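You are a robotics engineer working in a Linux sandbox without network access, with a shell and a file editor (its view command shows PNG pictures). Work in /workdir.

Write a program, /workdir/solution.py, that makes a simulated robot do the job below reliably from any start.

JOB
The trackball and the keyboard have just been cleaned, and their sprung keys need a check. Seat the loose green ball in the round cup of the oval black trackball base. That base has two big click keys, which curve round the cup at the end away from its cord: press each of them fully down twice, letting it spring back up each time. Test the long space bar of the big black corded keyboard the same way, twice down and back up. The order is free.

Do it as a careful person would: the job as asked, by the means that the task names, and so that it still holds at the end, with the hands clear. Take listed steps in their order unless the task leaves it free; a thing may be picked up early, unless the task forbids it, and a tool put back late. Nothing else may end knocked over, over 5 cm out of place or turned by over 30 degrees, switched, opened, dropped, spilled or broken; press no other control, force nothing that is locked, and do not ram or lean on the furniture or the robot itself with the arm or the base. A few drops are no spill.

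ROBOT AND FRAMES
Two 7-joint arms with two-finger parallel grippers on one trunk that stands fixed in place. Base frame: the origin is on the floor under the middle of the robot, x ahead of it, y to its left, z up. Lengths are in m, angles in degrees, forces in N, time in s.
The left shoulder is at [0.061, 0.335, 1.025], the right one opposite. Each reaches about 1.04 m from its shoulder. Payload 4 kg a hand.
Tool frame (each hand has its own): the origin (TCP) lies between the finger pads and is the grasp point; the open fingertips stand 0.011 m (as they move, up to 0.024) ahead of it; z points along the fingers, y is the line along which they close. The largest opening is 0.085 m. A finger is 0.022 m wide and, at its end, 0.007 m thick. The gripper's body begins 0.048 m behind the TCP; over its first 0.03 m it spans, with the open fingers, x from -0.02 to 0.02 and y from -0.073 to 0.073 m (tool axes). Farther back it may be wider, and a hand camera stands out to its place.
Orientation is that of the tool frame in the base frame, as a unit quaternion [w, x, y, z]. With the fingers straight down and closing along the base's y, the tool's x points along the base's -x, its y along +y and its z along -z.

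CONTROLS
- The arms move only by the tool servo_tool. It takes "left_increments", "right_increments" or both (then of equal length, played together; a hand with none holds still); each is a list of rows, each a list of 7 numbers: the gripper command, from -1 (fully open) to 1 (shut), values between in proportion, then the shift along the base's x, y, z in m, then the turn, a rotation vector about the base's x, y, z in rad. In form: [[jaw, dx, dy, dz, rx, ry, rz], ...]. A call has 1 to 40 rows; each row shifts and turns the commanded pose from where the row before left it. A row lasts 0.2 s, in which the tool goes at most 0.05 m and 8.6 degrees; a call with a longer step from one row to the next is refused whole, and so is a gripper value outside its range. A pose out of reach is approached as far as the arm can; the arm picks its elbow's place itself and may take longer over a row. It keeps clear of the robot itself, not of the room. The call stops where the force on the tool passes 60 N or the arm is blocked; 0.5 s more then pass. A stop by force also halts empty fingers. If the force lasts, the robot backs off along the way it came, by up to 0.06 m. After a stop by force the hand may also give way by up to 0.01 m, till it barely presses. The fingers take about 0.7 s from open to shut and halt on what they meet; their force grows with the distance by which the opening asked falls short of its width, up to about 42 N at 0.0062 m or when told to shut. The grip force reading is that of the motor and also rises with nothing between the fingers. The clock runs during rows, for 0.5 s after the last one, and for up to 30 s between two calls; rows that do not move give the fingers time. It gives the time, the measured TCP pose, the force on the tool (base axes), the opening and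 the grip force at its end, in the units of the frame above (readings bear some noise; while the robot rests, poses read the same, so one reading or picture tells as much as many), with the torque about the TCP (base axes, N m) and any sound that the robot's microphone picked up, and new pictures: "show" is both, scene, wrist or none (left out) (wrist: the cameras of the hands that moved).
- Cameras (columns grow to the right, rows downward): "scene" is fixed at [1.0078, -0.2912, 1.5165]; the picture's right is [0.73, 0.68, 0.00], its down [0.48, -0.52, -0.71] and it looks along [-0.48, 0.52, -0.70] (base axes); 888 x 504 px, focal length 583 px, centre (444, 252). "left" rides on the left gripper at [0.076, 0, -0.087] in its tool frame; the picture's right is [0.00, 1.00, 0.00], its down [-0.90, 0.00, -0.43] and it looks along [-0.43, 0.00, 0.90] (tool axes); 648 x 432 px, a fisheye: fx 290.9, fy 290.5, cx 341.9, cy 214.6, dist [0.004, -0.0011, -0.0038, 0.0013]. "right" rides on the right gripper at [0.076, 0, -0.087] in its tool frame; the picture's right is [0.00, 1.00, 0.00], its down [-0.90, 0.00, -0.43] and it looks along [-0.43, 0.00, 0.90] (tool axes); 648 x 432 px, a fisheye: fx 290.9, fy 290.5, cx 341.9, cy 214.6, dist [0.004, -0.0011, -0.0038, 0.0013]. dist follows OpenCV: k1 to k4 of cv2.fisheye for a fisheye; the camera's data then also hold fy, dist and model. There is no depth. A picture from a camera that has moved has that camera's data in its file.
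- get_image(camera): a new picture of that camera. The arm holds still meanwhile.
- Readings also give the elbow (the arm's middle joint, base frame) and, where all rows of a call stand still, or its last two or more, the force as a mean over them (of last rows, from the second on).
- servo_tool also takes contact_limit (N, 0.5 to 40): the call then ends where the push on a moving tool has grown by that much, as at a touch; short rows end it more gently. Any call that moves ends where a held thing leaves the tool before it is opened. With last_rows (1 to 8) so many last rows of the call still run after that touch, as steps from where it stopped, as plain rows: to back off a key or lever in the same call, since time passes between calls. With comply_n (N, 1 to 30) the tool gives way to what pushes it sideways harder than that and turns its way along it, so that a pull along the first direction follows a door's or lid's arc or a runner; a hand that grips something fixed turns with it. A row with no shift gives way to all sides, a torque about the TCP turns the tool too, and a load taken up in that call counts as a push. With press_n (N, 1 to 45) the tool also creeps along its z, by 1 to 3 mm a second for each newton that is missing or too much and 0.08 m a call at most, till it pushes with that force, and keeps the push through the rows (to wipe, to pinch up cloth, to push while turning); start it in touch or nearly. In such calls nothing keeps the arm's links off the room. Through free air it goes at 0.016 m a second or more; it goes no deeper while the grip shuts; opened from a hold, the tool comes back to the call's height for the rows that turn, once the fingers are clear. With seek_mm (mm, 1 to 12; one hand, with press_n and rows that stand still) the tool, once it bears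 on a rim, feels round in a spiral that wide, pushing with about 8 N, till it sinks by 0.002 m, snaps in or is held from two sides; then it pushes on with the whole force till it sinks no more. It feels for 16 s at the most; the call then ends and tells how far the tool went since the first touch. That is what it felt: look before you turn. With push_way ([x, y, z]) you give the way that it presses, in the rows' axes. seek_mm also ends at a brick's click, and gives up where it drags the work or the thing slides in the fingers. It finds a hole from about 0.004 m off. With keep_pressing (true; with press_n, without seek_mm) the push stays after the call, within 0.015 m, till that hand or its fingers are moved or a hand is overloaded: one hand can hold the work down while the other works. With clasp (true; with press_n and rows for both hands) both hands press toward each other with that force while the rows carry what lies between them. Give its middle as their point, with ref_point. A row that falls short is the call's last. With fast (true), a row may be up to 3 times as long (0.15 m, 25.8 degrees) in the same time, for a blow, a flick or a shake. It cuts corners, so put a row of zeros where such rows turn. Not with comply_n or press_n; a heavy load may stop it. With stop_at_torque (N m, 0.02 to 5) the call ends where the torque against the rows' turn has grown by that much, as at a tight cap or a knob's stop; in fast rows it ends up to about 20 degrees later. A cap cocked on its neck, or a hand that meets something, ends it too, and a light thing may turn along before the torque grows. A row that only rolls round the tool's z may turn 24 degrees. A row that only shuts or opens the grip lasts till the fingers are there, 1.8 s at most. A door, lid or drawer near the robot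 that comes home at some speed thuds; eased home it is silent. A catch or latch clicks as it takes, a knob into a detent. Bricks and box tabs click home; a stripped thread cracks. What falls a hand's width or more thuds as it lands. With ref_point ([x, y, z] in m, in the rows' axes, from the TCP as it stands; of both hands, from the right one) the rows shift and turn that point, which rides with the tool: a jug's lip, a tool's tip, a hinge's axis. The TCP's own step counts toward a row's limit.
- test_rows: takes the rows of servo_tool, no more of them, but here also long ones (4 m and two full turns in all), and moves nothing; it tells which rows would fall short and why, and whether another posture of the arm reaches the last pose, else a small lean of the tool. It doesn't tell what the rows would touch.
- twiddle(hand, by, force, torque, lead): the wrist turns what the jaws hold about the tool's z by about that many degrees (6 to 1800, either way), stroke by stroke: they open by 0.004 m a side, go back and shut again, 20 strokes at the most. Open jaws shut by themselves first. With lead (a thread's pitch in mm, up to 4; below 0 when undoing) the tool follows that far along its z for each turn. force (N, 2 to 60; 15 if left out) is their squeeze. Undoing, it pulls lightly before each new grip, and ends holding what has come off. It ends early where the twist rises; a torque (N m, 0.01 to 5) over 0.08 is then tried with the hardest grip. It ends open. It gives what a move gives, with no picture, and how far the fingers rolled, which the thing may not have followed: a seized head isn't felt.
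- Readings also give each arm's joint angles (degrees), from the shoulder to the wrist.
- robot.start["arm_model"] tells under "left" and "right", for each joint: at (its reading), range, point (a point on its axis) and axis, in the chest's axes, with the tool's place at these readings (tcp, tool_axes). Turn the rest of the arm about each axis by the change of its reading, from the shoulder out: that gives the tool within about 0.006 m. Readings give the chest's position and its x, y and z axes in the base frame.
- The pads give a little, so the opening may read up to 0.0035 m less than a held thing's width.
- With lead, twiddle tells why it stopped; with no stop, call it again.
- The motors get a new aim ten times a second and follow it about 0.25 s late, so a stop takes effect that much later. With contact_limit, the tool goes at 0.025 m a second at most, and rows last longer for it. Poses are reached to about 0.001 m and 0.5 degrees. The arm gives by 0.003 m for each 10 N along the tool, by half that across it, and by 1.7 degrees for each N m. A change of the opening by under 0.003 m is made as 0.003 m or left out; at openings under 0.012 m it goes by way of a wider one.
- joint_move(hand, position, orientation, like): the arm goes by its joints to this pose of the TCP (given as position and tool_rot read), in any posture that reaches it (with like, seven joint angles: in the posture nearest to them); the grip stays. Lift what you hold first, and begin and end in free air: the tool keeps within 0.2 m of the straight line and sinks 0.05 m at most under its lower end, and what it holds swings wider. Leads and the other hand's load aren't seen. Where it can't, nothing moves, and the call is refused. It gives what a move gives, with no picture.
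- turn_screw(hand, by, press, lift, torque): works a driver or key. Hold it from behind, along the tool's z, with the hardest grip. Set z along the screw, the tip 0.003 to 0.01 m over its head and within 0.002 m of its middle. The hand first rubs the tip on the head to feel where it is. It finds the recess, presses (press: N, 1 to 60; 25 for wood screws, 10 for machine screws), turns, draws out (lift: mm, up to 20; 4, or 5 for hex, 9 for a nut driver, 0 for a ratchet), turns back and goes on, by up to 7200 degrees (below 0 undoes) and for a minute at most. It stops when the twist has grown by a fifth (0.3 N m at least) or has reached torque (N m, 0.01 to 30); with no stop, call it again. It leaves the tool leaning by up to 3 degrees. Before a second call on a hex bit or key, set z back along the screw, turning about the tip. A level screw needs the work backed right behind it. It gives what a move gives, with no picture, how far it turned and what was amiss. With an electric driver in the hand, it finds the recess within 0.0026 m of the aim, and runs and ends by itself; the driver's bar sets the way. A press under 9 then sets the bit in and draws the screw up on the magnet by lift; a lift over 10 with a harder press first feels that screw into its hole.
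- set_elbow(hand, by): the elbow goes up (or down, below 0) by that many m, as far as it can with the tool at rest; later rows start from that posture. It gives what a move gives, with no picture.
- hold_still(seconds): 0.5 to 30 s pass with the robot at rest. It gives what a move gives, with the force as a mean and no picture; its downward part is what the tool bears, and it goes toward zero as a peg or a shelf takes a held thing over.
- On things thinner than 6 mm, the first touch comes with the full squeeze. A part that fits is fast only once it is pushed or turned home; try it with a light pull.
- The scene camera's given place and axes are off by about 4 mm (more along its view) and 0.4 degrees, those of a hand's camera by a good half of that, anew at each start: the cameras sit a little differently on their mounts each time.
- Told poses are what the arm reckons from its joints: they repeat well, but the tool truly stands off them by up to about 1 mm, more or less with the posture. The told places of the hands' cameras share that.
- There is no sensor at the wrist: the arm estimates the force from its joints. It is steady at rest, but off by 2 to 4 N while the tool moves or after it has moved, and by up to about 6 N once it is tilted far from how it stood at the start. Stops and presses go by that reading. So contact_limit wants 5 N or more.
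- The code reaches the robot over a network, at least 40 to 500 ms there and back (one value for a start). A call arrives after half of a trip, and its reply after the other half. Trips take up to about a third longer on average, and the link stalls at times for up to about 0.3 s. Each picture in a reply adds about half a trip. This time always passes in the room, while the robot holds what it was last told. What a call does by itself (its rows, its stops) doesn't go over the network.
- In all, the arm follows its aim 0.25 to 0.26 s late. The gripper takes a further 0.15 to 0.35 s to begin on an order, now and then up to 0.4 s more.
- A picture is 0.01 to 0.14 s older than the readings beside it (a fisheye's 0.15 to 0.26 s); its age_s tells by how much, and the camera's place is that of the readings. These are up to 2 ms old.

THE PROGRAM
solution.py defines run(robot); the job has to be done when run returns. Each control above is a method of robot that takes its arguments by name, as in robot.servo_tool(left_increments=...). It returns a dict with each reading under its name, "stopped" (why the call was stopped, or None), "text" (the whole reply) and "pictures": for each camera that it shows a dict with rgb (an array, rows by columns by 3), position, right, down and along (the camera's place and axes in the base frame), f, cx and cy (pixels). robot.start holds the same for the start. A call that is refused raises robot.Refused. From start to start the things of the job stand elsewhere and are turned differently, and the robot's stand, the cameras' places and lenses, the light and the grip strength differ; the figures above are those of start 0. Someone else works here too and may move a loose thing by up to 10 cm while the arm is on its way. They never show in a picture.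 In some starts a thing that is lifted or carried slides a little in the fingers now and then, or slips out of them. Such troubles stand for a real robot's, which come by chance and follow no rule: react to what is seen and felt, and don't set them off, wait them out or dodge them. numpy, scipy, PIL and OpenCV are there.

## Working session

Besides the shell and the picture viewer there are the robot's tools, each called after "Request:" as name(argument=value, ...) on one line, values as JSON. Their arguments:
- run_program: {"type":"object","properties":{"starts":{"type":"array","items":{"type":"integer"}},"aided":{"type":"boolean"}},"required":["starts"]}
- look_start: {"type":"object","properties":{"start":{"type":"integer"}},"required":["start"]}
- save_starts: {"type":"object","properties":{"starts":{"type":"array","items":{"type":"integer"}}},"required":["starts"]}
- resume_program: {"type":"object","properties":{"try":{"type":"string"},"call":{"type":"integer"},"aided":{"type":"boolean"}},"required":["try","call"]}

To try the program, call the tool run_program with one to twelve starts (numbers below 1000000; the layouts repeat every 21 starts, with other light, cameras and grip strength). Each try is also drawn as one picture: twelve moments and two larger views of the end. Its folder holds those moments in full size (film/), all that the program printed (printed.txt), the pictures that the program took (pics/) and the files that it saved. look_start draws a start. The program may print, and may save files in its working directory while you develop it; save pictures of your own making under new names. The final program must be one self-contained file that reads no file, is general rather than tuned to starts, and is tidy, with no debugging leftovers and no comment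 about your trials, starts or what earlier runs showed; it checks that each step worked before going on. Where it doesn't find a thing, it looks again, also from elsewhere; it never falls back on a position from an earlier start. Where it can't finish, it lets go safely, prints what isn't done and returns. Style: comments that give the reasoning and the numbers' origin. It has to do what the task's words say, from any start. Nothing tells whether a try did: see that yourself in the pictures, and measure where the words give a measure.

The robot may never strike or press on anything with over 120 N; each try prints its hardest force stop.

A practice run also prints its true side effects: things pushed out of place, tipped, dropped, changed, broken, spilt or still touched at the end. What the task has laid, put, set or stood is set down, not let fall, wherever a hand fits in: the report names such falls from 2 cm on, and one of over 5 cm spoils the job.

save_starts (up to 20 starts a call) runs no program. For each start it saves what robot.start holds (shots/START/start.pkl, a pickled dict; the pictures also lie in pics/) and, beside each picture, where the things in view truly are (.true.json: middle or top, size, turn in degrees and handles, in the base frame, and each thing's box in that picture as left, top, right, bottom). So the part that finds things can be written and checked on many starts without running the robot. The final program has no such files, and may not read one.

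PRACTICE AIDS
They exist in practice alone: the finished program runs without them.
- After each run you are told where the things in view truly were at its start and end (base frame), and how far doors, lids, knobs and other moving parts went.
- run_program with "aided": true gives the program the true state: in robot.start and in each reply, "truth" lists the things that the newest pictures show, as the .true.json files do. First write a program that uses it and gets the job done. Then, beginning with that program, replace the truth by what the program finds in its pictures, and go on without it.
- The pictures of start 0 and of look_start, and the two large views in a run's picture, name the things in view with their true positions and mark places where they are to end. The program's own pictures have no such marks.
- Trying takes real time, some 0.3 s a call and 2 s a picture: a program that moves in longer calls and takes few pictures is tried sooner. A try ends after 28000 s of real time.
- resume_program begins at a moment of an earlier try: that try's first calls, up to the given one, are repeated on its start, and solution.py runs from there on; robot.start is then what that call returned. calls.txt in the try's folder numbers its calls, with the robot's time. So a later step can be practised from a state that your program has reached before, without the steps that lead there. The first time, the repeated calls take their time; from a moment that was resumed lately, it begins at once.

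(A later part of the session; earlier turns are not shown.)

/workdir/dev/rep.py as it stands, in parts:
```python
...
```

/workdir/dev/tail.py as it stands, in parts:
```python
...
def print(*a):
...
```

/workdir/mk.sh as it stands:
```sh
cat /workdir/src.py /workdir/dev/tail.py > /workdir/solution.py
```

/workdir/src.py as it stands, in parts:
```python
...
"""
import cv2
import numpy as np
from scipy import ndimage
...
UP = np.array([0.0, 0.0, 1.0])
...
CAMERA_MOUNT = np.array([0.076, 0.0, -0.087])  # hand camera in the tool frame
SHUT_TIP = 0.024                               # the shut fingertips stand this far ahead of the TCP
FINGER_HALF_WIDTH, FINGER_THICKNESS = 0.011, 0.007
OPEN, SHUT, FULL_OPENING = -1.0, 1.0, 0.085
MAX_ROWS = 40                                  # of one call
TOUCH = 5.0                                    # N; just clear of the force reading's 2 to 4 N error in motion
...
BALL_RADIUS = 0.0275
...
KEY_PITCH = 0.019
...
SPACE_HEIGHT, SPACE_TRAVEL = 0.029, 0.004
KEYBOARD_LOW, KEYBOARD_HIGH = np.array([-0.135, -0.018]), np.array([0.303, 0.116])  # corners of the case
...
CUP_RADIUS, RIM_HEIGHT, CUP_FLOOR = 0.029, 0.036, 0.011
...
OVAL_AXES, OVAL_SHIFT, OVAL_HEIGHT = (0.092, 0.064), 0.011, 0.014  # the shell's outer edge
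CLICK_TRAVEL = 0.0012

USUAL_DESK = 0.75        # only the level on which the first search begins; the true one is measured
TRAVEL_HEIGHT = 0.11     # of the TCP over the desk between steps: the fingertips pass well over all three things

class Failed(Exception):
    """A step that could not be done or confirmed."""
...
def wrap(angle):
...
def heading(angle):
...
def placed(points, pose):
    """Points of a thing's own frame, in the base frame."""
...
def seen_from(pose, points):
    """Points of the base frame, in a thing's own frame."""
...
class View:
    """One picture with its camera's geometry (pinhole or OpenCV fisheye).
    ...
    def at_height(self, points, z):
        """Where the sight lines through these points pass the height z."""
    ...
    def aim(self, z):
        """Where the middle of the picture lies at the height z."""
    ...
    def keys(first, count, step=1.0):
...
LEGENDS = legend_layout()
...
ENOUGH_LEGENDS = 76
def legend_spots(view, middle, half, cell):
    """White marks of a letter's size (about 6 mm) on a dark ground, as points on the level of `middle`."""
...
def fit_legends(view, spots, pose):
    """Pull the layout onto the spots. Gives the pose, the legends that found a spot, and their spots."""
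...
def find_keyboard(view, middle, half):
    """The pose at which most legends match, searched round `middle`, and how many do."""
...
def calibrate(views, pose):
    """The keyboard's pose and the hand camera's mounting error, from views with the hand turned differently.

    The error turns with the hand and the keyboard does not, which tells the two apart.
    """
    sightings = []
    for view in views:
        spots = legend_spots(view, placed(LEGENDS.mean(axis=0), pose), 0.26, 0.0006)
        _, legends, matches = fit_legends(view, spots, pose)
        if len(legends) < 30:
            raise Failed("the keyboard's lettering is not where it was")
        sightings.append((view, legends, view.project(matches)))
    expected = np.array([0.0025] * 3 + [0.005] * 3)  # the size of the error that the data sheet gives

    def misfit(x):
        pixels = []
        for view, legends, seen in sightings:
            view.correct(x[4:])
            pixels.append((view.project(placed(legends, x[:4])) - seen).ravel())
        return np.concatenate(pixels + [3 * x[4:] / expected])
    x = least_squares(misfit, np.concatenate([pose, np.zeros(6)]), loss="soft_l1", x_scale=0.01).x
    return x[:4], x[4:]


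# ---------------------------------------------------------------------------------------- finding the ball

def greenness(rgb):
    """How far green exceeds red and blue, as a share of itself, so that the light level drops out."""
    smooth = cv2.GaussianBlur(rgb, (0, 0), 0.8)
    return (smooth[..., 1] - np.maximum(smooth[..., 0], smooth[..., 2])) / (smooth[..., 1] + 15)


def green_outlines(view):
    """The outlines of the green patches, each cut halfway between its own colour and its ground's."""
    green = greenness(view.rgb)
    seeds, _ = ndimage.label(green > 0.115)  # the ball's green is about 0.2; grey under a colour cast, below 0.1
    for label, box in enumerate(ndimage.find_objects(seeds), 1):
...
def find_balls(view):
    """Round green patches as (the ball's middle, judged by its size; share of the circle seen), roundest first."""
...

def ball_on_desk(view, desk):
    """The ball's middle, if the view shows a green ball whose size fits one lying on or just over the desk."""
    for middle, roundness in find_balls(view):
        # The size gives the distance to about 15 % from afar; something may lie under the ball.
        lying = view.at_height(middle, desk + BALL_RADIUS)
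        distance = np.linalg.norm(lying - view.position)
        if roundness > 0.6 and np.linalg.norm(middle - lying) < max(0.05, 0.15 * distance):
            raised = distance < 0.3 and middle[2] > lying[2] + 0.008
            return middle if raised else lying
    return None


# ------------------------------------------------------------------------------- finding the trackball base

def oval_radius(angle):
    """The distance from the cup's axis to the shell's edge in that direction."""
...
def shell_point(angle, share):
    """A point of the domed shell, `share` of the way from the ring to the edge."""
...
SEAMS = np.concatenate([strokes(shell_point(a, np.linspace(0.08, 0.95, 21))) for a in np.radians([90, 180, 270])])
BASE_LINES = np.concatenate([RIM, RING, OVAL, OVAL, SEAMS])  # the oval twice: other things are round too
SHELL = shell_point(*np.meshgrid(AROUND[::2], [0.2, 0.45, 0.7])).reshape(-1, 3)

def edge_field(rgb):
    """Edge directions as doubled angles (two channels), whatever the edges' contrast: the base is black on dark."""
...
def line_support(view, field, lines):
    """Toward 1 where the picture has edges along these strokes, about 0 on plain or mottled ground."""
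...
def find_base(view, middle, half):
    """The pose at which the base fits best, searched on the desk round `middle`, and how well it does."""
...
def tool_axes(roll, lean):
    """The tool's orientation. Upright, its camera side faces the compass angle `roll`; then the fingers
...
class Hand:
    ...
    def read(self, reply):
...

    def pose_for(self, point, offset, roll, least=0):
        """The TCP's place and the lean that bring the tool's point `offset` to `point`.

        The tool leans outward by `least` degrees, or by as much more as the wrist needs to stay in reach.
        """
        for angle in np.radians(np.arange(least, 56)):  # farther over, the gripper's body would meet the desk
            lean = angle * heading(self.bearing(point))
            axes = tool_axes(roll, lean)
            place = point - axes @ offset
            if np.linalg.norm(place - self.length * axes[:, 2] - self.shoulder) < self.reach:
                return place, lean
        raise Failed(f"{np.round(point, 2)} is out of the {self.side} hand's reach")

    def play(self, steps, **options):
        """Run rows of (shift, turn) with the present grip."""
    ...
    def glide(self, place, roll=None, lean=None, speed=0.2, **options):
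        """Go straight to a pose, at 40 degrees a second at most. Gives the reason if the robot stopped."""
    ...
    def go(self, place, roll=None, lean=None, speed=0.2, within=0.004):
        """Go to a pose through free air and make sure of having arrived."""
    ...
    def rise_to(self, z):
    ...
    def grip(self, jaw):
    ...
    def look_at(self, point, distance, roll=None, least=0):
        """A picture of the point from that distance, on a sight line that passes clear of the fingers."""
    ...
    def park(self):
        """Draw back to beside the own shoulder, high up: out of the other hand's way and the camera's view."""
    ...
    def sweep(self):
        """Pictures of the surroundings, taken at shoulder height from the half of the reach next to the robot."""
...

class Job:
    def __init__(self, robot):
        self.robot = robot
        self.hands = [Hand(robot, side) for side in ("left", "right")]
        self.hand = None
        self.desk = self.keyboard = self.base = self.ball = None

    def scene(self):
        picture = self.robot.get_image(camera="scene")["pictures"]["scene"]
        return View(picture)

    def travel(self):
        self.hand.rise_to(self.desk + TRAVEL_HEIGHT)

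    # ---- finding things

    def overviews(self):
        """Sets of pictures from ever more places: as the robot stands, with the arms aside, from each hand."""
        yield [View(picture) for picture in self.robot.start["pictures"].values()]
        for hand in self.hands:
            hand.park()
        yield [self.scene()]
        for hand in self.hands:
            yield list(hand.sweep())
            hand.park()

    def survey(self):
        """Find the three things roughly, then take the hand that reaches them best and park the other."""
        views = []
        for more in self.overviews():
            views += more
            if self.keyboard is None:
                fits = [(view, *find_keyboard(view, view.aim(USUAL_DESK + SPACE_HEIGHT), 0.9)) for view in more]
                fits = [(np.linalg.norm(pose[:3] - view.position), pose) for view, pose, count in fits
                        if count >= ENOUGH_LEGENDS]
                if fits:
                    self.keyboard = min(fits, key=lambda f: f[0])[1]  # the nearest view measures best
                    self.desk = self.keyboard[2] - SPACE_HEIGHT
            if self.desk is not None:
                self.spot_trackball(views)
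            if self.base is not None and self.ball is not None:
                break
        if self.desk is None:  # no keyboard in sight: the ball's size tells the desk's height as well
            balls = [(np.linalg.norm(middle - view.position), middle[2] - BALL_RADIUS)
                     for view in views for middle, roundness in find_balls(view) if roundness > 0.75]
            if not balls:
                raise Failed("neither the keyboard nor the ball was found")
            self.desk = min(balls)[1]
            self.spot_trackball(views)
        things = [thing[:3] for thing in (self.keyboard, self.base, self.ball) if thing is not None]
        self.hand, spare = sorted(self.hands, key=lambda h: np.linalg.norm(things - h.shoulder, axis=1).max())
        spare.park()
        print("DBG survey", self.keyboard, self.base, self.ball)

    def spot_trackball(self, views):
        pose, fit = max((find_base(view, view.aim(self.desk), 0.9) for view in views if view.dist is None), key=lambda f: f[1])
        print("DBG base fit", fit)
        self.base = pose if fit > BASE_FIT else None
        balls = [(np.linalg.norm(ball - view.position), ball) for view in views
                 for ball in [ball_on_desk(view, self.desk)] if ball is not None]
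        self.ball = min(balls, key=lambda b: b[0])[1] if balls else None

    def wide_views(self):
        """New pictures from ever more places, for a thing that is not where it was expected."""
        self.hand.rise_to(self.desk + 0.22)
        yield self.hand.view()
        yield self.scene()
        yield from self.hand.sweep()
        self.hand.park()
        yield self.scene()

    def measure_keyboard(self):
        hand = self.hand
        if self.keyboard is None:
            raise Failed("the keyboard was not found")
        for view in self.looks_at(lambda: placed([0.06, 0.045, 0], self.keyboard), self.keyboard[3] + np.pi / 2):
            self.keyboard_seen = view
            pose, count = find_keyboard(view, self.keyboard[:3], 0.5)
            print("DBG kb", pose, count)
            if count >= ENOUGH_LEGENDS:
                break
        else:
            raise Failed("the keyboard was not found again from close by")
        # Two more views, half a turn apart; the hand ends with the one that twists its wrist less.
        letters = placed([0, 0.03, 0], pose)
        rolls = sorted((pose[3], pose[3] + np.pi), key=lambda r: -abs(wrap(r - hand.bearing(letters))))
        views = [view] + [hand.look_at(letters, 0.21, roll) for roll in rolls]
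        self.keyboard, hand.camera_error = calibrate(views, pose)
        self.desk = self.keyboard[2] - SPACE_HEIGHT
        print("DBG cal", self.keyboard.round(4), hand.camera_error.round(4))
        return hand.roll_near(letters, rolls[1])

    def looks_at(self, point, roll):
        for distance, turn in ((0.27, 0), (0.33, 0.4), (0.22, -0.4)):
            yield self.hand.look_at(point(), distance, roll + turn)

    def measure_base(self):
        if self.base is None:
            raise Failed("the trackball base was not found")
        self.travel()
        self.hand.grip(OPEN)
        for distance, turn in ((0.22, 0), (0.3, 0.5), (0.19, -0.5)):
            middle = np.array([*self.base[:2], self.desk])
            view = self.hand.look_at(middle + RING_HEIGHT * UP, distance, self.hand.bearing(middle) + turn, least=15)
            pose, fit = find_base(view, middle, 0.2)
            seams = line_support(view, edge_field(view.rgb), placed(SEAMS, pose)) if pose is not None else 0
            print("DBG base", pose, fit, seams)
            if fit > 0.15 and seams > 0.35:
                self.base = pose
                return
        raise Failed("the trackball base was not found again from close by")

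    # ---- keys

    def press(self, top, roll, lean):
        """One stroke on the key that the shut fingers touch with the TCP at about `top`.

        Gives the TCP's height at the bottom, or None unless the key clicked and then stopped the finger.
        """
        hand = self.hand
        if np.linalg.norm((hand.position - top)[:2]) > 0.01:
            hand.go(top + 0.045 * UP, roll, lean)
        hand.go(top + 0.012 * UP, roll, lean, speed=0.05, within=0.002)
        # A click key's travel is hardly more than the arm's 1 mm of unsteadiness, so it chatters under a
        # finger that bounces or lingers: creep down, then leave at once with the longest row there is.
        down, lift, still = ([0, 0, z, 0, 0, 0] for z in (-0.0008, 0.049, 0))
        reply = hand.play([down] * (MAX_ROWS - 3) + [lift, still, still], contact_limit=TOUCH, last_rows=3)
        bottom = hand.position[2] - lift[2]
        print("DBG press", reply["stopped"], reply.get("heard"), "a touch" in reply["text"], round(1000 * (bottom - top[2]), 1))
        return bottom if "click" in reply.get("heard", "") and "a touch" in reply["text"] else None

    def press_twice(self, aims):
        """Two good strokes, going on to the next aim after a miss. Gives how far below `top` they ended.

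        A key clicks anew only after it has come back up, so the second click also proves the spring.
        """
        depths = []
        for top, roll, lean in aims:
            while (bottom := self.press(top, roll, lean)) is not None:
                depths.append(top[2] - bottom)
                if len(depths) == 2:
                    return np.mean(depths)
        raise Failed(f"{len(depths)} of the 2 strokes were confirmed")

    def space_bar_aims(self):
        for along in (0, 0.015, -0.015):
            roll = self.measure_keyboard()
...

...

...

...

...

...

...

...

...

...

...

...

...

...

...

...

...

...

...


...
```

Request:
run_program(starts=[1,3,5,8], aided=true)

```text
start 1: the program ran to its end; ended at 138 s after 61 calls; force stops 0; side effects: none; picture: runs/015_start1/film.png
truly, at the start (base frame, m): trackball ball middle [0.469, 0.304, 0.791], turned 76.0 degrees; trackball cup top [0.888, 0.137, 0.775], turned -45.0 degrees; right click key middle [0.877, 0.091, 0.783], slid to -0.0 (shut 0.0, open 0.001); left click key middle [0.841, 0.138, 0.783], slid to -0.0 (shut 0.0, open 0.001); space key middle [0.487, 0.395, 0.788], slid to -0.0 (shut 0.0, open 0.004); f-three key middle [0.528, 0.497, 0.793], slid to -0.0 (shut 0.0, open 0.004); f-two key middle [0.515, 0.511, 0.793], slid to -0.0 (shut 0.0, open 0.004); f-four key middle [0.542, 0.483, 0.793], slid to -0.0 (shut 0.0, open 0.004); f-one key middle [0.502, 0.525, 0.793], slid to -0.0 (shut 0.0, open 0.004); f-five key middle [0.561, 0.462, 0.793], slid to -0.0 (shut 0.0, open 0.004); four key middle [0.511, 0.48, 0.792], slid to -0.0 (shut 0.0, open 0.004); three key middle [0.498, 0.494, 0.792], slid to -0.0 (shut 0.0, open 0.004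); five key middle [0.524, 0.467, 0.792], slid to -0.0 (shut 0.0, open 0.004); two key middle [0.485, 0.508, 0.792], slid to -0.0 (shut 0.0, open 0.004); escape key middle [0.476, 0.552, 0.793], slid to -0.0 (shut 0.0, open 0.004); f-six key middle [0.574, 0.449, 0.793], slid to -0.0 (shut 0.0, open 0.004)
truly, at the end (base frame, m): trackball ball middle [0.888, 0.136, 0.802], turned 40.0 degrees; trackball cup top [0.888, 0.137, 0.775], turned -45.0 degrees; right click key middle [0.878, 0.092, 0.783], slid to -0.0 (shut 0.0, open 0.001); left click key middle [0.842, 0.138, 0.783], slid to -0.0 (shut 0.0, open 0.001); space key middle [0.487, 0.395, 0.788], slid to -0.0 (shut 0.0, open 0.004); trackball base middle [0.898, 0.145, 0.78], turned -52.0 degrees; keypad minus key middle [0.741, 0.239, 0.792], slid to -0.0 (shut 0.0, open 0.004); keypad plus key middle [0.72, 0.219, 0.791], slid to -0.0 (shut 0.0, open 0.004); wrist rest middle [0.777, 0.048, 0.769], turned -52.0 degrees; volume dial middle [0.755, 0.263, 0.795], turned to 0.0 degrees (shut -120.0, open 120.0); keypad star key middle [0.728, 0.253, 0.792], slid to -0.0 (shut 0.0, open 0.004); keypad enter key middle [0.692, 0.193, 0.788], slid to -0.0 (shut 0.0, open 0.004); keypad nine key middle [0.714, 0.239, 0.791], slid to -0.0 (shut 0.0, open 0.004); keypad slash key middle [0.714, 0.266, 0.792], slid to -0.0 (shut 0.0, open 0.004); keypad eight key middle [0.701, 0.253, 0.791], slid to -0.0 (shut 0.0, open 0.004); row seven pad one middle [0.957, 0.04, 0.778], slid to -0.0 (shut 0.0, open 0.002)
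truly, parts that move: right click key slides from 0 (shut) to 1 (open) mm: -0 at the start, -0 to -0 on the way, -0 at the end; left click key slides from 0 (shut) to 1 (open) mm: -0 at the start, -0 to -0 on the way, -0 at the end; space key slides from 0 (shut) to 4 (open) mm: -0 at the start, -0 to -0 on the way, -0 at the end; f-three key slides from 0 (shut) to 4 (open) mm: -0 at the start, -0 to -0 on the way, -0 at the end; f-two key slides from 0 (shut) to 4 (open) mm: -0 at the start, -0 to -0 on the way, -0 at the end; f-four key slides from 0 (shut) to 4 (open) mm: -0 at the start, -0 to -0 on the way, -0 at the end; f-one key slides from 0 (shut) to 4 (open) mm: -0 at the start, -0 to -0 on the way, -0 at the end; f-five key slides from 0 (shut) to 4 (open) mm: -0 at the start, -0 to -0 on the way, -0 at the end
done: space bar
done: click keys
done: ball

start 3: the program ran to its end; ended at 138 s after 62 calls; force stops 0; side effects: none; picture: runs/015_start3/film.png
truly, at the start (base frame, m): trackball ball middle [0.51, 0.327, 0.791], turned -50.0 degrees; trackball cup top [0.923, 0.172, 0.775], turned -45.0 degrees; right click key middle [0.913, 0.127, 0.783], slid to -0.0 (shut 0.0, open 0.001); left click key middle [0.877, 0.173, 0.783], slid to -0.0 (shut 0.0, open 0.001); space key middle [0.522, 0.43, 0.788], slid to -0.0 (shut 0.0, open 0.004); letter c key middle [0.508, 0.473, 0.789], slid to -0.0 (shut 0.0, open 0.004); letter x key middle [0.495, 0.487, 0.789], slid to -0.0 (shut 0.0, open 0.004); letter v key middle [0.521, 0.459, 0.789], slid to -0.0 (shut 0.0, open 0.004); letter d key middle [0.515, 0.493, 0.79], slid to -0.0 (shut 0.0, open 0.004); letter f key middle [0.529, 0.479, 0.79], slid to -0.0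 (shut 0.0, open 0.004); alt key middle [0.473, 0.482, 0.788], slid to -0.0 (shut 0.0, open 0.004); letter s key middle [0.502, 0.507, 0.79], slid to -0.0 (shut 0.0, open 0.004); letter z key middle [0.482, 0.501, 0.789], slid to -0.0 (shut 0.0, open 0.004); letter g key middle [0.542, 0.465, 0.79], slid to -0.0 (shut 0.0, open 0.004); letter b key middle [0.534, 0.445, 0.789], slid to -0.0 (shut 0.0, open 0.004); letter r key middle [0.539, 0.496, 0.791], slid to -0.0 (shut 0.0, open 0.004)
truly, at the end (base frame, m): trackball ball middle [0.923, 0.171, 0.802], turned -76.0 degrees; trackball cup top [0.923, 0.172, 0.775], turned -45.0 degrees; right click key middle [0.913, 0.127, 0.783], slid to -0.0 (shut 0.0, open 0.001); left click key middle [0.877, 0.173, 0.783], slid to -0.0 (shut 0.0, open 0.001); space key middle [0.522, 0.43, 0.788], slid to -0.0 (shut 0.0, open 0.004); trackball base middle [0.933, 0.18, 0.78], turned -52.0 degrees; keypad minus key middle [0.776, 0.274, 0.792], slid to -0.0 (shut 0.0, open 0.004); keypad plus key middle [0.755, 0.254, 0.791], slid to -0.0 (shut 0.0, open 0.004); wrist rest middle [0.813, 0.083, 0.769], turned -52.0 degrees; volume dial middle [0.79, 0.298, 0.795], turned to -0.0 degrees (shut -120.0, open 120.0); keypad enter key middle [0.728, 0.228, 0.788], slid to -0.0 (shut 0.0, open 0.004); keypad star key middle [0.763, 0.288, 0.792], slid to -0.0 (shut 0.0, open 0.004); keypad nine key middle [0.749, 0.275, 0.791], slid to -0.0 (shut 0.0, open 0.004); keypad six key middle [0.735, 0.262, 0.79], slid to -0.0 (shut 0.0, open 0.004); keypad three key middle [0.721, 0.248, 0.789], slid to -0.0 (shut 0.0, open 0.004); keypad slash key middle [0.75, 0.302, 0.792], slid to -0.0 (shut 0.0, open 0.004)
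truly, parts that move: right click key slides from 0 (shut) to 1 (open) mm: -0 at the start, -0 to -0 on the way, -0 at the end; left click key slides from 0 (shut) to 1 (open) mm: -0 at the start, -0 to -0 on the way, -0 at the end; space key slides from 0 (shut) to 4 (open) mm: -0 at the start, -0 to -0 on the way, -0 at the end; letter c key slides from 0 (shut) to 4 (open) mm: -0 at the start, -0 to -0 on the way, -0 at the end; letter x key slides from 0 (shut) to 4 (open) mm: -0 at the start, -0 to -0 on the way, -0 at the end; letter v key slides from 0 (shut) to 4 (open) mm: -0 at the start, -0 to -0 on the way, -0 at the end; letter d key slides from 0 (shut) to 4 (open) mm: -0 at the start, -0 to -0 on the way, -0 at the end; letter f key slides from 0 (shut) to 4 (open) mm: -0 at the start, -0 to -0 on the way, -0 at the end
done: space bar
done: click keys
done: ball

start 5: the program ran to its end; ended at 142 s after 62 calls; force stops 0; side effects: none; picture: runs/015_start5/film.png
truly, at the start (base frame, m): trackball ball middle [0.484, 0.282, 0.791], turned -170.0 degrees; trackball cup top [0.888, 0.137, 0.775], turned -45.0 degrees; right click key middle [0.877, 0.091, 0.783], slid to -0.0 (shut 0.0, open 0.001); left click key middle [0.841, 0.138, 0.783], slid to -0.0 (shut 0.0, open 0.001); space key middle [0.487, 0.395, 0.788], slid to -0.0 (shut 0.0, open 0.004); second alt key middle [0.536, 0.343, 0.788], slid to -0.0 (shut 0.0, open 0.004); letter m key middle [0.525, 0.382, 0.789], slid to -0.0 (shut 0.0, open 0.004); letter n key middle [0.512, 0.396, 0.789], slid to -0.0 (shut 0.0, open 0.004); comma key middle [0.538, 0.368, 0.789], slid to -0.0 (shut 0.0, open 0.004); function key middle [0.552, 0.326, 0.788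], slid to -0.0 (shut 0.0, open 0.004); letter b key middle [0.499, 0.41, 0.789], slid to -0.0 (shut 0.0, open 0.004); dot key middle [0.552, 0.355, 0.789], slid to -0.0 (shut 0.0, open 0.004); letter v key middle [0.486, 0.424, 0.789], slid to -0.0 (shut 0.0, open 0.004); slash key middle [0.565, 0.341, 0.789], slid to -0.0 (shut 0.0, open 0.004); letter j key middle [0.533, 0.402, 0.79], slid to -0.0 (shut 0.0, open 0.004); letter k key middle [0.546, 0.389, 0.79], slid to -0.0 (shut 0.0, open 0.004)
truly, at the end (base frame, m): trackball ball middle [0.888, 0.137, 0.802], turned 158.0 degrees; trackball cup top [0.888, 0.137, 0.775], turned -45.0 degrees; right click key middle [0.878, 0.092, 0.783], slid to -0.0 (shut 0.0, open 0.001); left click key middle [0.842, 0.138, 0.783], slid to -0.0 (shut 0.0, open 0.001); space key middle [0.487, 0.395, 0.788], slid to -0.0 (shut 0.0, open 0.004); trackball base middle [0.898, 0.145, 0.78], turned -52.0 degrees; keypad minus key middle [0.741, 0.239, 0.792], slid to -0.0 (shut 0.0, open 0.004); keypad plus key middle [0.72, 0.219, 0.791], slid to -0.0 (shut 0.0, open 0.004); wrist rest middle [0.777, 0.048, 0.769], turned -52.0 degrees; volume dial middle [0.755, 0.263, 0.795], turned to 0.0 degrees (shut -120.0, open 120.0); keypad star key middle [0.728, 0.253, 0.792], slid to -0.0 (shut 0.0, open 0.004); keypad nine key middle [0.714, 0.239, 0.791], slid to -0.0 (shut 0.0, open 0.004); keypad slash key middle [0.714, 0.266, 0.792], slid to -0.0 (shut 0.0, open 0.004); row seven pad one middle [0.957, 0.04, 0.778], slid to -0.0 (shut 0.0, open 0.002); row six pad one middle [0.98, 0.057, 0.778], slid to -0.0 (shut 0.0, open 0.002); row five pad one middle [1.003, 0.073, 0.778], slid to -0.0 (shut 0.0, open 0.002)
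truly, parts that move: right click key slides from 0 (shut) to 1 (open) mm: -0 at the start, -0 to -0 on the way, -0 at the end; left click key slides from 0 (shut) to 1 (open) mm: -0 at the start, -0 to -0 on the way, -0 at the end; space key slides from 0 (shut) to 4 (open) mm: -0 at the start, -0 to -0 on the way, -0 at the end; second alt key slides from 0 (shut) to 4 (open) mm: -0 at the start, -0 to -0 on the way, -0 at the end; letter m key slides from 0 (shut) to 4 (open) mm: -0 at the start, -0 to -0 on the way, -0 at the end; letter n key slides from 0 (shut) to 4 (open) mm: -0 at the start, -0 to -0 on the way, -0 at the end; comma key slides from 0 (shut) to 4 (open) mm: -0 at the start, -0 to -0 on the way, -0 at the end; function key slides from 0 (shut) to 4 (open) mm: -0 at the start, -0 to -0 on the way, -0 at the end
done: space bar
done: click keys
done: ball

start 8: the program ran to its end; ended at 136 s after 63 calls; force stops 0; side effects: none; picture: runs/015_start8/film.png
truly, at the start (base frame, m): trackball ball middle [0.491, 0.154, 0.791], turned -110.0 degrees; trackball cup top [0.674, -0.532, 0.775], turned -90.0 degrees; right click key middle [0.635, -0.556, 0.783], slid to -0.0 (shut 0.0, open 0.001); left click key middle [0.642, -0.498, 0.783], slid to -0.0 (shut 0.0, open 0.001); space key middle [0.574, -0.065, 0.788], slid to -0.0 (shut 0.0, open 0.004); letter b key middle [0.593, -0.063, 0.789], slid to -0.0 (shut 0.0, open 0.004); letter n key middle [0.592, -0.082, 0.789], slid to -0.0 (shut 0.0, open 0.004); letter v key middle [0.593, -0.044, 0.789], slid to -0.0 (shut 0.0, open 0.004); second alt key middle [0.572, -0.137, 0.788], slid to -0.0 (shut 0.0, open 0.004); alt key middle [0.575, 0.006, 0.788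], slid to -0.0 (shut 0.0, open 0.004); letter m key middle [0.592, -0.101, 0.789], slid to -0.0 (shut 0.0, open 0.004); letter c key middle [0.594, -0.025, 0.789], slid to -0.0 (shut 0.0, open 0.004); wrist rest middle [0.533, -0.516, 0.769], turned -97.0 degrees; comma key middle [0.591, -0.121, 0.789], slid to -0.0 (shut 0.0, open 0.004); letter x key middle [0.594, -0.006, 0.789], slid to -0.0 (shut 0.0, open 0.004); function key middle [0.571, -0.16, 0.788], slid to -0.0 (shut 0.0, open 0.004)
truly, at the end (base frame, m): trackball ball middle [0.674, -0.533, 0.802], turned -179.0 degrees; trackball cup top [0.674, -0.532, 0.775], turned -90.0 degrees; right click key middle [0.635, -0.556, 0.783], slid to -0.0 (shut 0.0, open 0.001); left click key middle [0.642, -0.498, 0.783], slid to -0.0 (shut 0.0, open 0.001); space key middle [0.574, -0.065, 0.788], slid to -0.0 (shut 0.0, open 0.004); trackball base middle [0.687, -0.533, 0.78], turned -97.0 degrees; wrist rest middle [0.533, -0.516, 0.769], turned -97.0 degrees; row seven pad one middle [0.655, -0.648, 0.778], slid to -0.0 (shut 0.0, open 0.002); row six pad one middle [0.683, -0.653, 0.778], slid to -0.0 (shut 0.0, open 0.002); keypad minus key middle [0.642, -0.355, 0.792], slid to -0.0 (shut 0.0, open 0.004); row seven pad two middle [0.651, -0.672, 0.778], slid to -0.0 (shut 0.0, open 0.002); keypad plus key middle [0.614, -0.355, 0.791], slid to -0.0 (shut 0.0, open 0.004); row five pad one middle [0.711, -0.658, 0.778], slid to -0.0 (shut 0.0, open 0.002); volume dial middle [0.67, -0.348, 0.795], turned to 0.0 degrees (shut -120.0, open 120.0); row six pad two middle [0.679, -0.677, 0.778], slid to -0.0 (shut 0.0, open 0.002); keypad enter key middle [0.576, -0.354, 0.788], slid to -0.0 (shut 0.0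, open 0.004)
truly, parts that move: right click key slides from 0 (shut) to 1 (open) mm: -0 at the start, -0 to -0 on the way, -0 at the end; left click key slides from 0 (shut) to 1 (open) mm: -0 at the start, -0 to -0 on the way, -0 at the end; space key slides from 0 (shut) to 4 (open) mm: -0 at the start, -0 to -0 on the way, -0 at the end; letter b key slides from 0 (shut) to 4 (open) mm: -0 at the start, -0 to -0 on the way, -0 at the end; letter n key slides from 0 (shut) to 4 (open) mm: -0 at the start, -0 to -0 on the way, -0 at the end; letter v key slides from 0 (shut) to 4 (open) mm: -0 at the start, -0 to -0 on the way, -0 at the end; second alt key slides from 0 (shut) to 4 (open) mm: -0 at the start, -0 to -0 on the way, -0 at the end; alt key slides from 0 (shut) to 4 (open) mm: -0 at the start, -0 to -0 on the way, -0 at the end
done: space bar
done: click keys
done: ball
```

```bash
cd /workdir && python3 dev/rep.py 015 | grep -v "^done"; for s in 1 3 5 8; do grep "truth ball \[" runs/015_start$s/log.txt | uniq | head -3 | tr '\n' ' '; echo; done
```

```text
== 015_start1
base fit 0.4053003304570323
survey [ 0.4845  0.3942  0.7967 -0.8104] [0.8899 0.1362 0.7677 0.6838] [0.467  0.304  0.7952]
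kb [ 0.488   0.3993  0.7974 -0.8105] 102
cal [ 0.4872  0.396   0.7978 -0.8102] [ 0.0023  0.0021  0.0005 -0.002  -0.0013 -0.0007]
press None click True -10.2
press None click True -9.9
desk 0.7627499999999999
base [0.886  0.1374 0.7627 0.6419] 0.2334721984754712 0.6779764925152965
press None click True -5.7
press None click True -5.7
base [0.8865 0.1374 0.7627 0.6321] 0.22209942965335985 0.6578857681621212
press None click True -1.1
press None click True -0.1
ball [0.4678 0.3054 0.7902] [0.4668 0.3038 0.7902]
held [ 0.0018 -0.0003  0.0021]
drop 0.01643722276615789
seated [-0.0018  0.0006  0.0124] [-0.0005  0.0004  0.    ]
== 015_start3
base fit 0.36325392319307437
survey [ 0.5233  0.43    0.7925 -0.814 ] [0.924  0.1702 0.7635 0.6808] [0.5116 0.3264 0.791 ]
kb [ 0.5226  0.4275  0.7927 -0.8134] 101
cal [ 0.5227  0.4293  0.7921 -0.8134] [-0.0003 -0.0021 -0.0004 -0.0023 -0.0026 -0.0007]
press None click True -3.4
press None click True -3.3
desk 0.7637499999999999
base [0.9222 0.1699 0.7637 0.6592] 0.3249823357001626 0.6548808956023726
press None click True -6.6
press None click True -6.4
base [0.923  0.1704 0.7637 0.6833] 0.3371302761835479 0.6595993856303495
press None click True -0.8
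press None click True -1.3
ball [0.5113 0.3256 0.7912] [0.5111 0.3255 0.7912]
held [-0.5896  0.2529  0.7687]
held [-0.0001  0.0023  0.0099]
drop 0.009158124917061472
seated [-0.0017 -0.0003  0.0036] [-0.0012 -0.0005  0.    ]
== 015_start5
base fit 0.42395133826210474
survey [ 0.4867  0.3941  0.7965 -0.8123] [0.8888 0.1398 0.7675 0.6637] [0.4816 0.2801 0.795 ]
kb [ 0.4888  0.3969  0.795  -0.8134] 102
cal [ 0.4881  0.3951  0.7951 -0.8076] [ 0.0019  0.0016  0.0004  0.0014 -0.003  -0.0061]
press None click True -6.3
press None click True -6.6
desk 0.7636499999999999
base [0.8873 0.1358 0.7636 0.6637] 0.2928051268836487 0.6666171969948688
press None click, click True -5.3
press None click True -5.3
base [0.8868 0.1361 0.7636 0.6612] 0.28233754317833876 0.6560787432592282
press None click True -0.4
press None click True -1.0
ball [0.4843 0.2816 0.7911] [0.4835 0.2813 0.7911]
held [0.001  0.0001 0.0063]
drop 0.012448683561955498
seated [0.0003 0.0005 0.0094] [0.0014 0.0004 0.    ]
== 015_start8
base fit 0.42224086525342686
survey [ 0.5739 -0.0652  0.7915 -1.6015] [ 0.6728 -0.5434  0.7625  6.1525] [0.4875 0.154  0.79  ]
kb [ 0.5716 -0.0654  0.7889 -1.5929] 102
cal [ 0.5735 -0.0654  0.7885 -1.5937] [ 0.0007 -0.0017 -0.0004  0.0007 -0.0021 -0.0004]
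press None click True -0.0
press None click True -0.2
desk 0.7633999999999999
base [ 0.6748 -0.5315  0.7634  6.1489] 0.38160595358420435 0.6562923758435651
press None click True -3.3
press None click True -3.9
base [ 0.6756 -0.531   0.7634  6.1581] 0.37225173439169434 0.6443607342267649
press None click True -2.3
press None click True -2.7
ball [0.4911 0.1549 0.7909] [0.4924 0.1557 0.7909]
held [-0.0029 -0.0005  0.013 ]
drop 0.007632406541425607
seated [-0.0006 -0.0001  0.0014] [-0.0007 -0.0001  0.    ]
DBG    truth ball [0.469, 0.304, 0.791] DBG    truth ball [0.468, 0.305, 0.811] DBG    truth ball [0.684, 0.1, 0.811] 
DBG    truth ball [0.51, 0.327, 0.791] DBG    truth ball [0.511, 0.326, 0.791] DBG    truth ball [0.509, 0.326, 0.81] 
DBG    truth ball [0.484, 0.282, 0.791] DBG    truth ball [0.484, 0.281, 0.791] DBG    truth ball [0.484, 0.281, 0.811] 
DBG    truth ball [0.491, 0.154, 0.791] DBG    truth ball [0.491, 0.154, 0.811] DBG    truth ball [0.501, -0.413, 0.811] 
```

```bash
cd /workdir && python3 - <<'E'
s=open('src.py').read()
a=s.index("class Job:")
s=s[:a]+'''class Job:
    def __init__(self, robot):
        self.robot = robot
        self.hands = [Hand(robot, side) for side in ("left", "right")]
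        self.hand = None                                # the one that does the work
        self.desk = None                                # its height
        self.keyboard = self.base = self.ball = None    # two poses and a point, as last seen

    def scene(self):
        return View(self.robot.get_image(camera="scene")["pictures"]["scene"])

    def rise(self):
        self.hand.rise_to(self.desk + TRAVEL_HEIGHT)

    # ---- rough places, from afar

    def within_reach(self, point):
        return any(np.linalg.norm(point[:3] - hand.shoulder) < hand.reach + hand.length for hand in self.hands)

    def spot_keyboard(self, view):
        desk = USUAL_DESK if self.desk is None else self.desk
        pose, count = find_keyboard(view, view.aim(desk + SPACE_HEIGHT), SEARCH_RANGE)
        return pose if count >= ENOUGH_LEGENDS and self.within_reach(pose) else None

    def spot_base(self, view):
        pose, fit = find_base(view, view.aim(self.desk), SEARCH_RANGE)
        print("DBG spot base", pose, fit)
        return pose if fit > BASE_FROM_AFAR and self.within_reach(pose) else None

    def spot_ball(self, view):
        return next((ball for ball in balls_on_desk(view, self.desk) if self.within_reach(ball)), None)

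    def overviews(self):
        """Pictures from ever more places, before a hand is chosen. The scene camera has the sharpest."""
        for camera in ("scene", "left", "right"):
            yield View(self.robot.start["pictures"][camera])
        for hand in self.hands:
            hand.park()
        yield self.scene()
        for hand in self.hands:
            yield from hand.sweep()
            hand.park()

    def survey(self):
        """Find the three things roughly, then take the hand that reaches them best and park the other."""
        views = []
        for view in self.overviews():
            views.append(view)
            if self.keyboard is None:
                self.keyboard = self.spot_keyboard(view)
            if self.keyboard is not None:
                self.desk = self.keyboard[2] - SPACE_HEIGHT
                self.spot_trackball(views)
                if self.base is not None and self.ball is not None:
                    break
        if self.keyboard is None:  # then the ball's size has to tell the desk's height
            balls = [(np.linalg.norm(middle - view.position), middle[2] - BALL_RADIUS) for view in views
                     for middle, roundness in find_balls(view) if roundness > 0.75 and self.within_reach(middle)]
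            if not balls:
                raise Failed("neither the keyboard nor the ball was found")
            self.desk = min(balls)[1]
            self.spot_trackball(views)
        things = np.array([thing[:3] for thing in (self.keyboard, self.base, self.ball) if thing is not None])
        self.hand, spare = sorted(self.hands, key=lambda h: np.linalg.norm(things - h.shoulder, axis=1).max())
        spare.park()
        print("DBG survey", self.keyboard, self.base, self.ball)

    def spot_trackball(self, views):
        """Look for what is still missing of base and ball in these views, and take them off the list."""
        while views:
            view = views.pop(0)
            self.base = self.spot_base(view) if self.base is None else self.base
            self.ball = self.spot_ball(view) if self.ball is None else self.ball

    def wide_views(self):
        """New pictures from ever more places, for a thing that is not where it was last seen."""
        self.hand.rise_to(self.desk + 2 * TRAVEL_HEIGHT)
        yield self.scene()
        yield self.hand.view()
        self.hand.park()
        yield self.scene()
        yield from self.hand.sweep()

    def find(self, name, last_seen, spot, inspect):
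        """What `inspect` measures from close by: where the thing was last seen, else wherever `spot` sees it."""
        for rough in itertools.chain([last_seen], map(spot, self.wide_views())):
            if rough is not None and self.hand.reaches(rough[:3]):
                self.rise()
                found = inspect(rough)
                if found is not None:
                    return found
        raise Failed(f"the {name} was not found within reach")

    # ---- exact places, from close by

    def inspect_keyboard(self, rough):
        """The keyboard's pose from three views, which also calibrate the hand's camera."""
        hand = self.hand
        # From 0.27 m over its middle the whole keyboard is in the picture, so no fit can be off by a key.
        middle = placed(LEGENDS.mean(axis=0), rough)
        first = hand.look_at(middle, 0.27, rough[3] + np.pi / 2)
        pose, count = find_keyboard(first, middle, 0.5)
        print("DBG kb", pose, count)
        if count < ENOUGH_LEGENDS:
            return None
        # Two more over the letters, half a turn apart; the hand ends in the one that twists its wrist less.
        letters = placed([0, 1.5 * KEY_PITCH, 0], pose)
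        rolls = sorted((pose[3], pose[3] + np.pi), key=lambda r: -abs(wrap(r - hand.bearing(letters))))
        pose, error = calibrate([first] + [hand.look_at(letters, 0.21, roll) for roll in rolls], pose)
        if pose is not None:
            hand.camera_error, self.desk = error, pose[2] - SPACE_HEIGHT
            print("DBG cal", pose, error)
        return pose

    def base_in(self, view, rough):
        """The base's pose, if this close view shows its outline and the seams of its keys near `rough`."""
        pose, fit = find_base(view, np.array([*rough[:2], self.desk]), 0.2)
        seams = 0 if pose is None else line_support(view, edge_field(view.rgb), placed(SEAMS, pose))
        print("DBG base", pose, fit, seams)
        return pose if fit > BASE_FROM_CLOSE and seams > SEAMS_FROM_CLOSE else None

    def inspect_base(self, rough):
        # A slanting view shows the dome's edges better than a steep one; glare may hide them from one side.
        cup = np.array([*rough[:2], self.desk + RIM_HEIGHT])
        for distance, turn in ((0.22, 0), (0.28, 0.5)):
            pose = self.base_in(self.hand.look_at(cup, distance, self.hand.bearing(cup) + turn, least=15), rough)
            if pose is not None:
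                return pose
        return None

    def inspect_ball(self, rough):
        return self.spot_ball(self.hand.look_at(rough, 0.24))

    def measure_base(self):
        self.base = self.find("trackball base", self.base, self.spot_base, self.inspect_base)

    # ---- the keys

    def press(self, top):
        """One stroke on the key that the shut fingers meet with the TCP at about `top`, right below it.

        Gives how far below `top` it ended, or None unless the key clicked and then stopped the finger.
        """
        hand = self.hand
        hand.go(top + 0.012 * UP, speed=0.05, within=0.002)  # twice the doubt about the key's height
        # A click key's travel is hardly more than the arm's 1 mm of unsteadiness, so it chatters under a
        # finger that bounces or lingers: creep down, then leave at once with the longest row there is.
        down, lift, still = ([0, 0, z, 0, 0, 0] for z in (-0.0008, HOVER, 0))
        reply = hand.play([down] * (MAX_ROWS - 3) + [lift, still, still], contact_limit=TOUCH, last_rows=3)
        print("DBG press", reply["stopped"], reply.get("heard"), "a touch" in reply["text"], round(1000 * (top[2] + HOVER - hand.position[2]), 1))
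        if "click" in reply.get("heard", "") and "a touch" in reply["text"]:
            return top[2] + HOVER - hand.position[2]
        return None

    def press_twice(self, aims):
        """Two good strokes, going on to the next aim after a miss. Gives the depth of the last.

        A key clicks anew only after it has come back up, so the second click also proves its spring.
        """
        strokes_done = 0
        for top in aims:
            while (depth := self.press(top)) is not None:
                strokes_done += 1
                if strokes_done == 2:
                    return depth
        raise Failed(f"only {strokes_done} of the 2 strokes could be confirmed")

    def space_bar_aims(self):
        """Each time anew: measure the keyboard, bring the shut fingers over the bar, give the TCP's place on it."""
        hand = self.hand
        for along in (0, 0.015, -0.015):  # near the middle, where the long bar doesn't tilt
            hand.grip(OPEN)
            self.keyboard = self.find("keyboard", self.keyboard, self.spot_keyboard, self.inspect_keyboard)
            hand.grip(SHUT)
            # The last view left the fingers closing across the bar, where they are 14 mm thick. Set 3 mm toward
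            # its free front edge, they may be 6 mm off before they graze the next row of keys.
            top, lean = hand.pose_for(placed([along, -0.003, 0], self.keyboard), SHUT_TIP, hand.roll)
            hand.go(top + HOVER * UP, lean=lean)
            # Should it have been moved meanwhile, the stroke would meet other keys: look once more.
            if keyboard_still_at(hand.view(), self.keyboard):
                yield top

    def test_space_bar(self):
        too_high = self.press_twice(self.space_bar_aims()) - SPACE_TRAVEL
        # Views from above can't tell a low keyboard from a low camera, but the touch does.
        self.desk -= too_high
        self.hand.camera_error[:3] += too_high * FINGERS_IN_CAMERA
        print("DBG desk", self.desk)

    def click_key_aims(self, side):
        """The same for the click key on that side (1 or -1) of the base's long axis."""
        hand = self.hand
        for share in (0.5, 0.65, 0.4):
            self.measure_base()
            hand.grip(SHUT)
            # Each key spans 90 to 180 degrees from the cord; it is some 35 mm wide at 140, and with the
            # fingertips' middle on the key's, their corners stay 6 mm from the ring and from the edge.
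            spot = placed(shell_point(side * np.radians(140), share), self.base)
            roll = hand.bearing(spot)
            top, lean = hand.pose_for(spot, SHUT_TIP, roll, least=15)
            top += FINGER_HALF_WIDTH * np.sin(np.linalg.norm(lean)) * UP  # leaning fingers land on their edge
            hand.go(top + HOVER * UP, roll, lean)
            yield top

    def test_click_key(self, side):
        self.press_twice(self.click_key_aims(side))

    # ---- the ball

    def seat(self):
        """Where the ball's middle is when it sits in the cup."""
        return np.array([*self.base[:2], self.desk + CUP_FLOOR + BALL_RADIUS])

    def holding(self):
        # The pads give, so the opening reads up to 3.5 mm under the ball's width.
        return self.hand.jaw == SHUT and abs(self.hand.width - 2 * BALL_RADIUS) < 0.005

    def room(self, points):
        """The level distance from each point to the trackball base or the keyboard."""
        x, y, _ = seen_from(self.base, points).T
        room = np.hypot(x, y) - oval_radius(np.arctan2(y, x))
        if self.keyboard is not None:
            local = seen_from(self.keyboard, points)[:, :2]
            room = np.minimum(room, np.linalg.norm(local - np.clip(local, KEYBOARD_LOW, KEYBOARD_HIGH), axis=1))
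        return room

    def grasp_roll(self):
        """The roll that leaves the open fingers most room beside the ball; past 4 cm, the least twisted."""
        bearing = self.hand.bearing(self.ball)

        def merit(roll):
            finger = (FULL_OPENING / 2 + FINGER_THICKNESS) * heading(roll + np.pi / 2)
            return min(self.room([self.ball + finger, self.ball - finger]).min(), 0.04) - 0.005 * abs(roll - bearing)
        return max(bearing + np.radians(np.arange(-90, 91, 5)), key=merit)

    def pick_ball(self):
        """Take the ball from above. False if the fingers don't hold it."""
        hand = self.hand
        hand.grip(OPEN)
        seen = None
        # The ball may be moved or still roll, so the hand goes down only after two pictures agree.
        for _ in range(12):
            self.ball = self.find("ball", self.ball, self.spot_ball, self.inspect_ball) if seen is None else seen
            roll = self.grasp_roll()
            place, lean = hand.pose_for(self.ball, HELD, roll)
            hand.go(place + 2 * BALL_RADIUS * UP, roll, lean)  # the fingertips are 2 cm over the ball
            seen = self.spot_ball(hand.view())
            print("DBG ball", self.ball, seen)
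            if seen is not None and np.linalg.norm(seen - self.ball) < 0.003:
                break
        else:
            raise Failed("the ball does not come to rest")
        self.ball = seen
        place, lean = hand.pose_for(self.ball, HELD, roll)
        if hand.glide(place, roll, lean, speed=0.025, contact_limit=TOUCH + 2) and hand.position[2] > place[2] + 0.003:
            return False
        hand.grip(SHUT)
        return self.holding()

    def route(self):
        """The corners of the ball's shortest way to the cup that leads round the keyboard, not over its keys."""
        if self.keyboard is None:
            return []
        (left, front), (right, back) = KEYBOARD_LOW - 0.045, KEYBOARD_HIGH + 0.045  # the ball's radius and a margin
        ring = placed([[left, front, 0], [right, front, 0], [right, back, 0], [left, back, 0]], self.keyboard)
        ways = [[]] + [[ring[(first + turn * i) % 4] for i in range(count)]
                       for first in range(4) for turn in (1, -1) for count in (1, 2, 3)]

        def cost(way):
            points = seen_from(self.keyboard, [self.ball, *way, self.seat()])[:, :2]
            track = np.concatenate([np.linspace(a, b, 50) for a, b in zip(points, points[1:])])
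            over_keys = np.all((track > KEYBOARD_LOW - 0.02) & (track < KEYBOARD_HIGH + 0.02), axis=1).sum()
            return over_keys + np.linalg.norm(np.diff(points, axis=0), axis=1).sum()
        return min(ways, key=cost)

    def carry_to(self, point, height, roll=None, speed=0.08):
        """Bring the held ball over a point, its underside that high over the desk. False if it is lost."""
        goal = np.array([*point[:2], self.desk + BALL_RADIUS + height])
        roll = self.hand.bearing(goal) if roll is None else roll
        place, lean = self.hand.pose_for(goal, HELD, roll)
        stopped = self.hand.glide(place, roll, lean, speed)
        return not stopped and self.holding()

    def carry_ball(self):
        """Carry the ball over the cup, low enough that a slip does no harm. False if it is lost."""
        low = self.ball[2] - BALL_RADIUS - self.desk + 0.02  # passes over the 11 mm wrist rest
        high = RIM_HEIGHT + 0.012
        corners = [self.ball] + self.route()
        back = (corners[-1] - self.seat()) * [1, 1, 0]
        beside = self.seat() + back * min(1, 0.12 / np.linalg.norm(back))  # just clear of the base's shell
        if not (self.carry_to(self.ball, low, self.hand.roll, speed=0.04)
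                and all(self.carry_to(point, low) for point in corners[1:] + [beside])
                and self.carry_to(beside, high)):
            return False
        # The base is loose too: see that it still stands there.
        pose = self.base_in(self.hand.view(), self.base)
        if pose is None or np.linalg.norm(pose[:2] - self.base[:2]) > 0.008:
            self.measure_base()
        return self.carry_to(self.seat(), high)

    def held_at(self):
        """Where the ball sits in the tool frame by the hand's camera, for it may have slid in the fingers."""
        hand = self.hand
        for middle, _ in find_balls(hand.view()):
            offset = (middle - hand.position) @ hand.axes
            print("DBG held", offset.round(4))
            if np.linalg.norm(offset - HELD) < BALL_RADIUS:
                return offset * [1, 0, 1]  # the fingers centre it along y
        return HELD

    def set_down(self, depth):
        """Lower the held ball, by `depth` at most, till it or the fingertips touch; then ease the grip."""
        hand = self.hand
        hand.glide(hand.position - depth * UP, speed=0.01, contact_limit=TOUCH)
        if self.holding():
            print("DBG set down", hand.position)
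            hand.go(hand.position + 0.0015 * UP)  # unload the fingers, lest they drag what they stand on
        hand.grip(1 - 2 * (2 * BALL_RADIUS + 0.012) / FULL_OPENING)  # 6 mm a side: they still fence the ball in

    def lower_ball(self):
        # The cup is too narrow for the fingers. They land on its rim with the ball already 15 mm down
        # in it, and it slides home over the last centimetre.
        hand, roll = self.hand, self.hand.bearing(self.seat())
        place, lean = hand.pose_for(self.seat(), self.held_at(), roll)
        if not hand.glide(place + 0.025 * UP, roll, lean, speed=0.025, contact_limit=TOUCH + 2) and self.holding():
            print("DBG place", place)
            self.set_down(0.028)

    def let_go(self):
        """Leave the hand empty, open and over the things, without letting the ball fall."""
        if self.holding():
            self.set_down(self.hand.position[2] - self.desk)
        self.rise()
        self.hand.grip(OPEN)

    def ball_seated(self):
        """Whether a close picture shows the ball on the cup's axis and down in it."""
        seat = self.seat()
        view = self.hand.look_at(seat, 0.2, least=15)
        # Perched anywhere else on the base it would be 2 cm or more off this sight line; its size gives
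        # its height to about 1 cm.
        for middle, _ in find_balls(view):
            print("DBG seated", middle - seat, view.at_height(middle, seat[2]) - seat)
        return any(np.linalg.norm(view.at_height(middle, seat[2]) - seat) < 0.008 and abs(middle[2] - seat[2]) < 0.02
                   for middle, _ in find_balls(view))

    def seat_ball(self):
        if self.base is None:
            self.measure_base()
        for _ in range(6):
            carried = self.pick_ball() and self.carry_ball()
            if carried:
                self.lower_ball()
            else:
                print("DBG lost")
            self.ball = self.hand.position + self.hand.axes @ HELD
            self.ball[2] = self.desk + BALL_RADIUS  # if it got away, the search begins under the hand
            self.let_go()
            if carried and self.ball_seated():
                return
        raise Failed("the ball did not end in the cup")

    def finish(self):
        self.let_go()
        self.hand.park()


def run(robot):
    job = Job(robot)
    try:
        job.survey()
    except (Failed, robot.Refused) as trouble:
        print(f"NOT DONE: the whole job: {trouble}")
        return
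    steps = {"space bar pressed twice": job.test_space_bar,
             "left click key pressed twice": lambda: job.test_click_key(1),
             "right click key pressed twice": lambda: job.test_click_key(-1),
             "ball seated": job.seat_ball,
             "hands clear": job.finish}
    for name, step in steps.items():
        try:
            step()
            print(f"done: {name}")
        except (Failed, robot.Refused) as trouble:
            print(f"NOT DONE: {name}: {trouble}")
'''
s=s.replace("import cv2\n","import itertools\n\nimport cv2\n")
s=s.replace('''SHUT_TIP = 0.024                               # the shut fingertips stand this far ahead of the TCP
''','''FINGERS_IN_CAMERA = np.array([0.0, -0.43, 0.9])  # the tool's z in that camera's axes (right, down, along)
SHUT_TIP = np.array([0.0, 0.0, 0.024])         # the end of the shut fingers in the tool frame
''')
s=s.replace("CLICK_TRAVEL = 0.0012\n","")
s=s.replace('''TRAVEL_HEIGHT = 0.11 ''','''SEARCH_RANGE = 0.9       # round the middle of a picture; about an arm's reach
HOVER = 0.049            # over a key between strokes; a row may be 0.05 m long
HELD = np.array([0.0, 0.0, 0.008])  # the ball's middle in the tool frame: the pads reach 1 cm past it
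TRAVEL_HEIGHT = 0.11 ''')
s=s.replace('''SHELL = shell_point(''','''# Least fits. A line that is seen all along scores about 0.65, and half of the black outline is lost in shade.
# From afar clutter scores nearly as well, so such a find only tells where to look; the seams then decide.
BASE_FROM_AFAR, BASE_FROM_CLOSE, SEAMS_FROM_CLOSE = 0.22, 0.15, 0.35
SHELL = shell_point(''')
s=s.replace('''        if len(legends) < 30:
            raise Failed("the keyboard's lettering is not where it was")
''','''        if len(legends) < 30:
            return None, None
''')
s=s.replace('''    The error turns with the hand and the keyboard does not, which tells the two apart.
''','''    The error turns with the hand and the keyboard does not, which tells the two apart. Both are None
    if a view doesn't show the lettering at about this pose.
''')
s=s.replace('''    return x[:4], x[4:]

''','''    return x[:4], x[4:]


def keyboard_still_at(view, pose):
    """Whether the part of the lettering that this view shows fits the pose as well as it fits anywhere."""
    middle = placed(LEGENDS.mean(axis=0), pose)
    spots = legend_spots(view, middle, 0.35, 0.002)
    if len(spots) < 30:
        return False
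    fitted, legends, _ = fit_legends(view, spots, pose)
    print("DBG still", fitted - pose, len(legends), find_keyboard(view, middle, 0.35)[1])
    return (np.linalg.norm(fitted[:2] - pose[:2]) < 0.004  # of the 6 mm that the fingers may be off
            and len(legends) >= max(30, 0.9 * find_keyboard(view, middle, 0.35)[1]))

''')
a=s.index("def ball_on_desk"); b=s.index("# ------------------------------------------------------------------------------- finding the trackball base")
s=s[:a]+'''def balls_on_desk(view, desk):
    """The middles of the green balls whose size fits one lying on or just over the desk."""
    for middle, roundness in find_balls(view):
        # The size gives the distance to about 15 % from afar; from close by it shows if the ball lies on something.
        lying = view.at_height(middle, desk + BALL_RADIUS)
        distance = np.linalg.norm(lying - view.position)
        if roundness > 0.6 and np.linalg.norm(middle - lying) < max(0.05, 0.15 * distance):
            yield middle if distance < 0.3 and middle[2] > lying[2] + 0.008 else lying


'''+s[b:]
s=s.replace('''    def pose_for(self, point, offset, roll, least=0):''','''    def reaches(self, point):
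        """Whether the fingers get there from above, leaning by 55 degrees at most."""
        lean = np.radians(55) * heading(self.bearing(point))
        return np.linalg.norm(point - self.length * tool_axes(0, lean)[:, 2] - self.shoulder) < self.reach

    def pose_for(self, point, offset, roll, least=0):''')
open('src.py','w').write(s)
E
sh mk.sh; python3 -m pyflakes src.py 2>/dev/null; python3 -c "import src"
```

```text
(no output)
```

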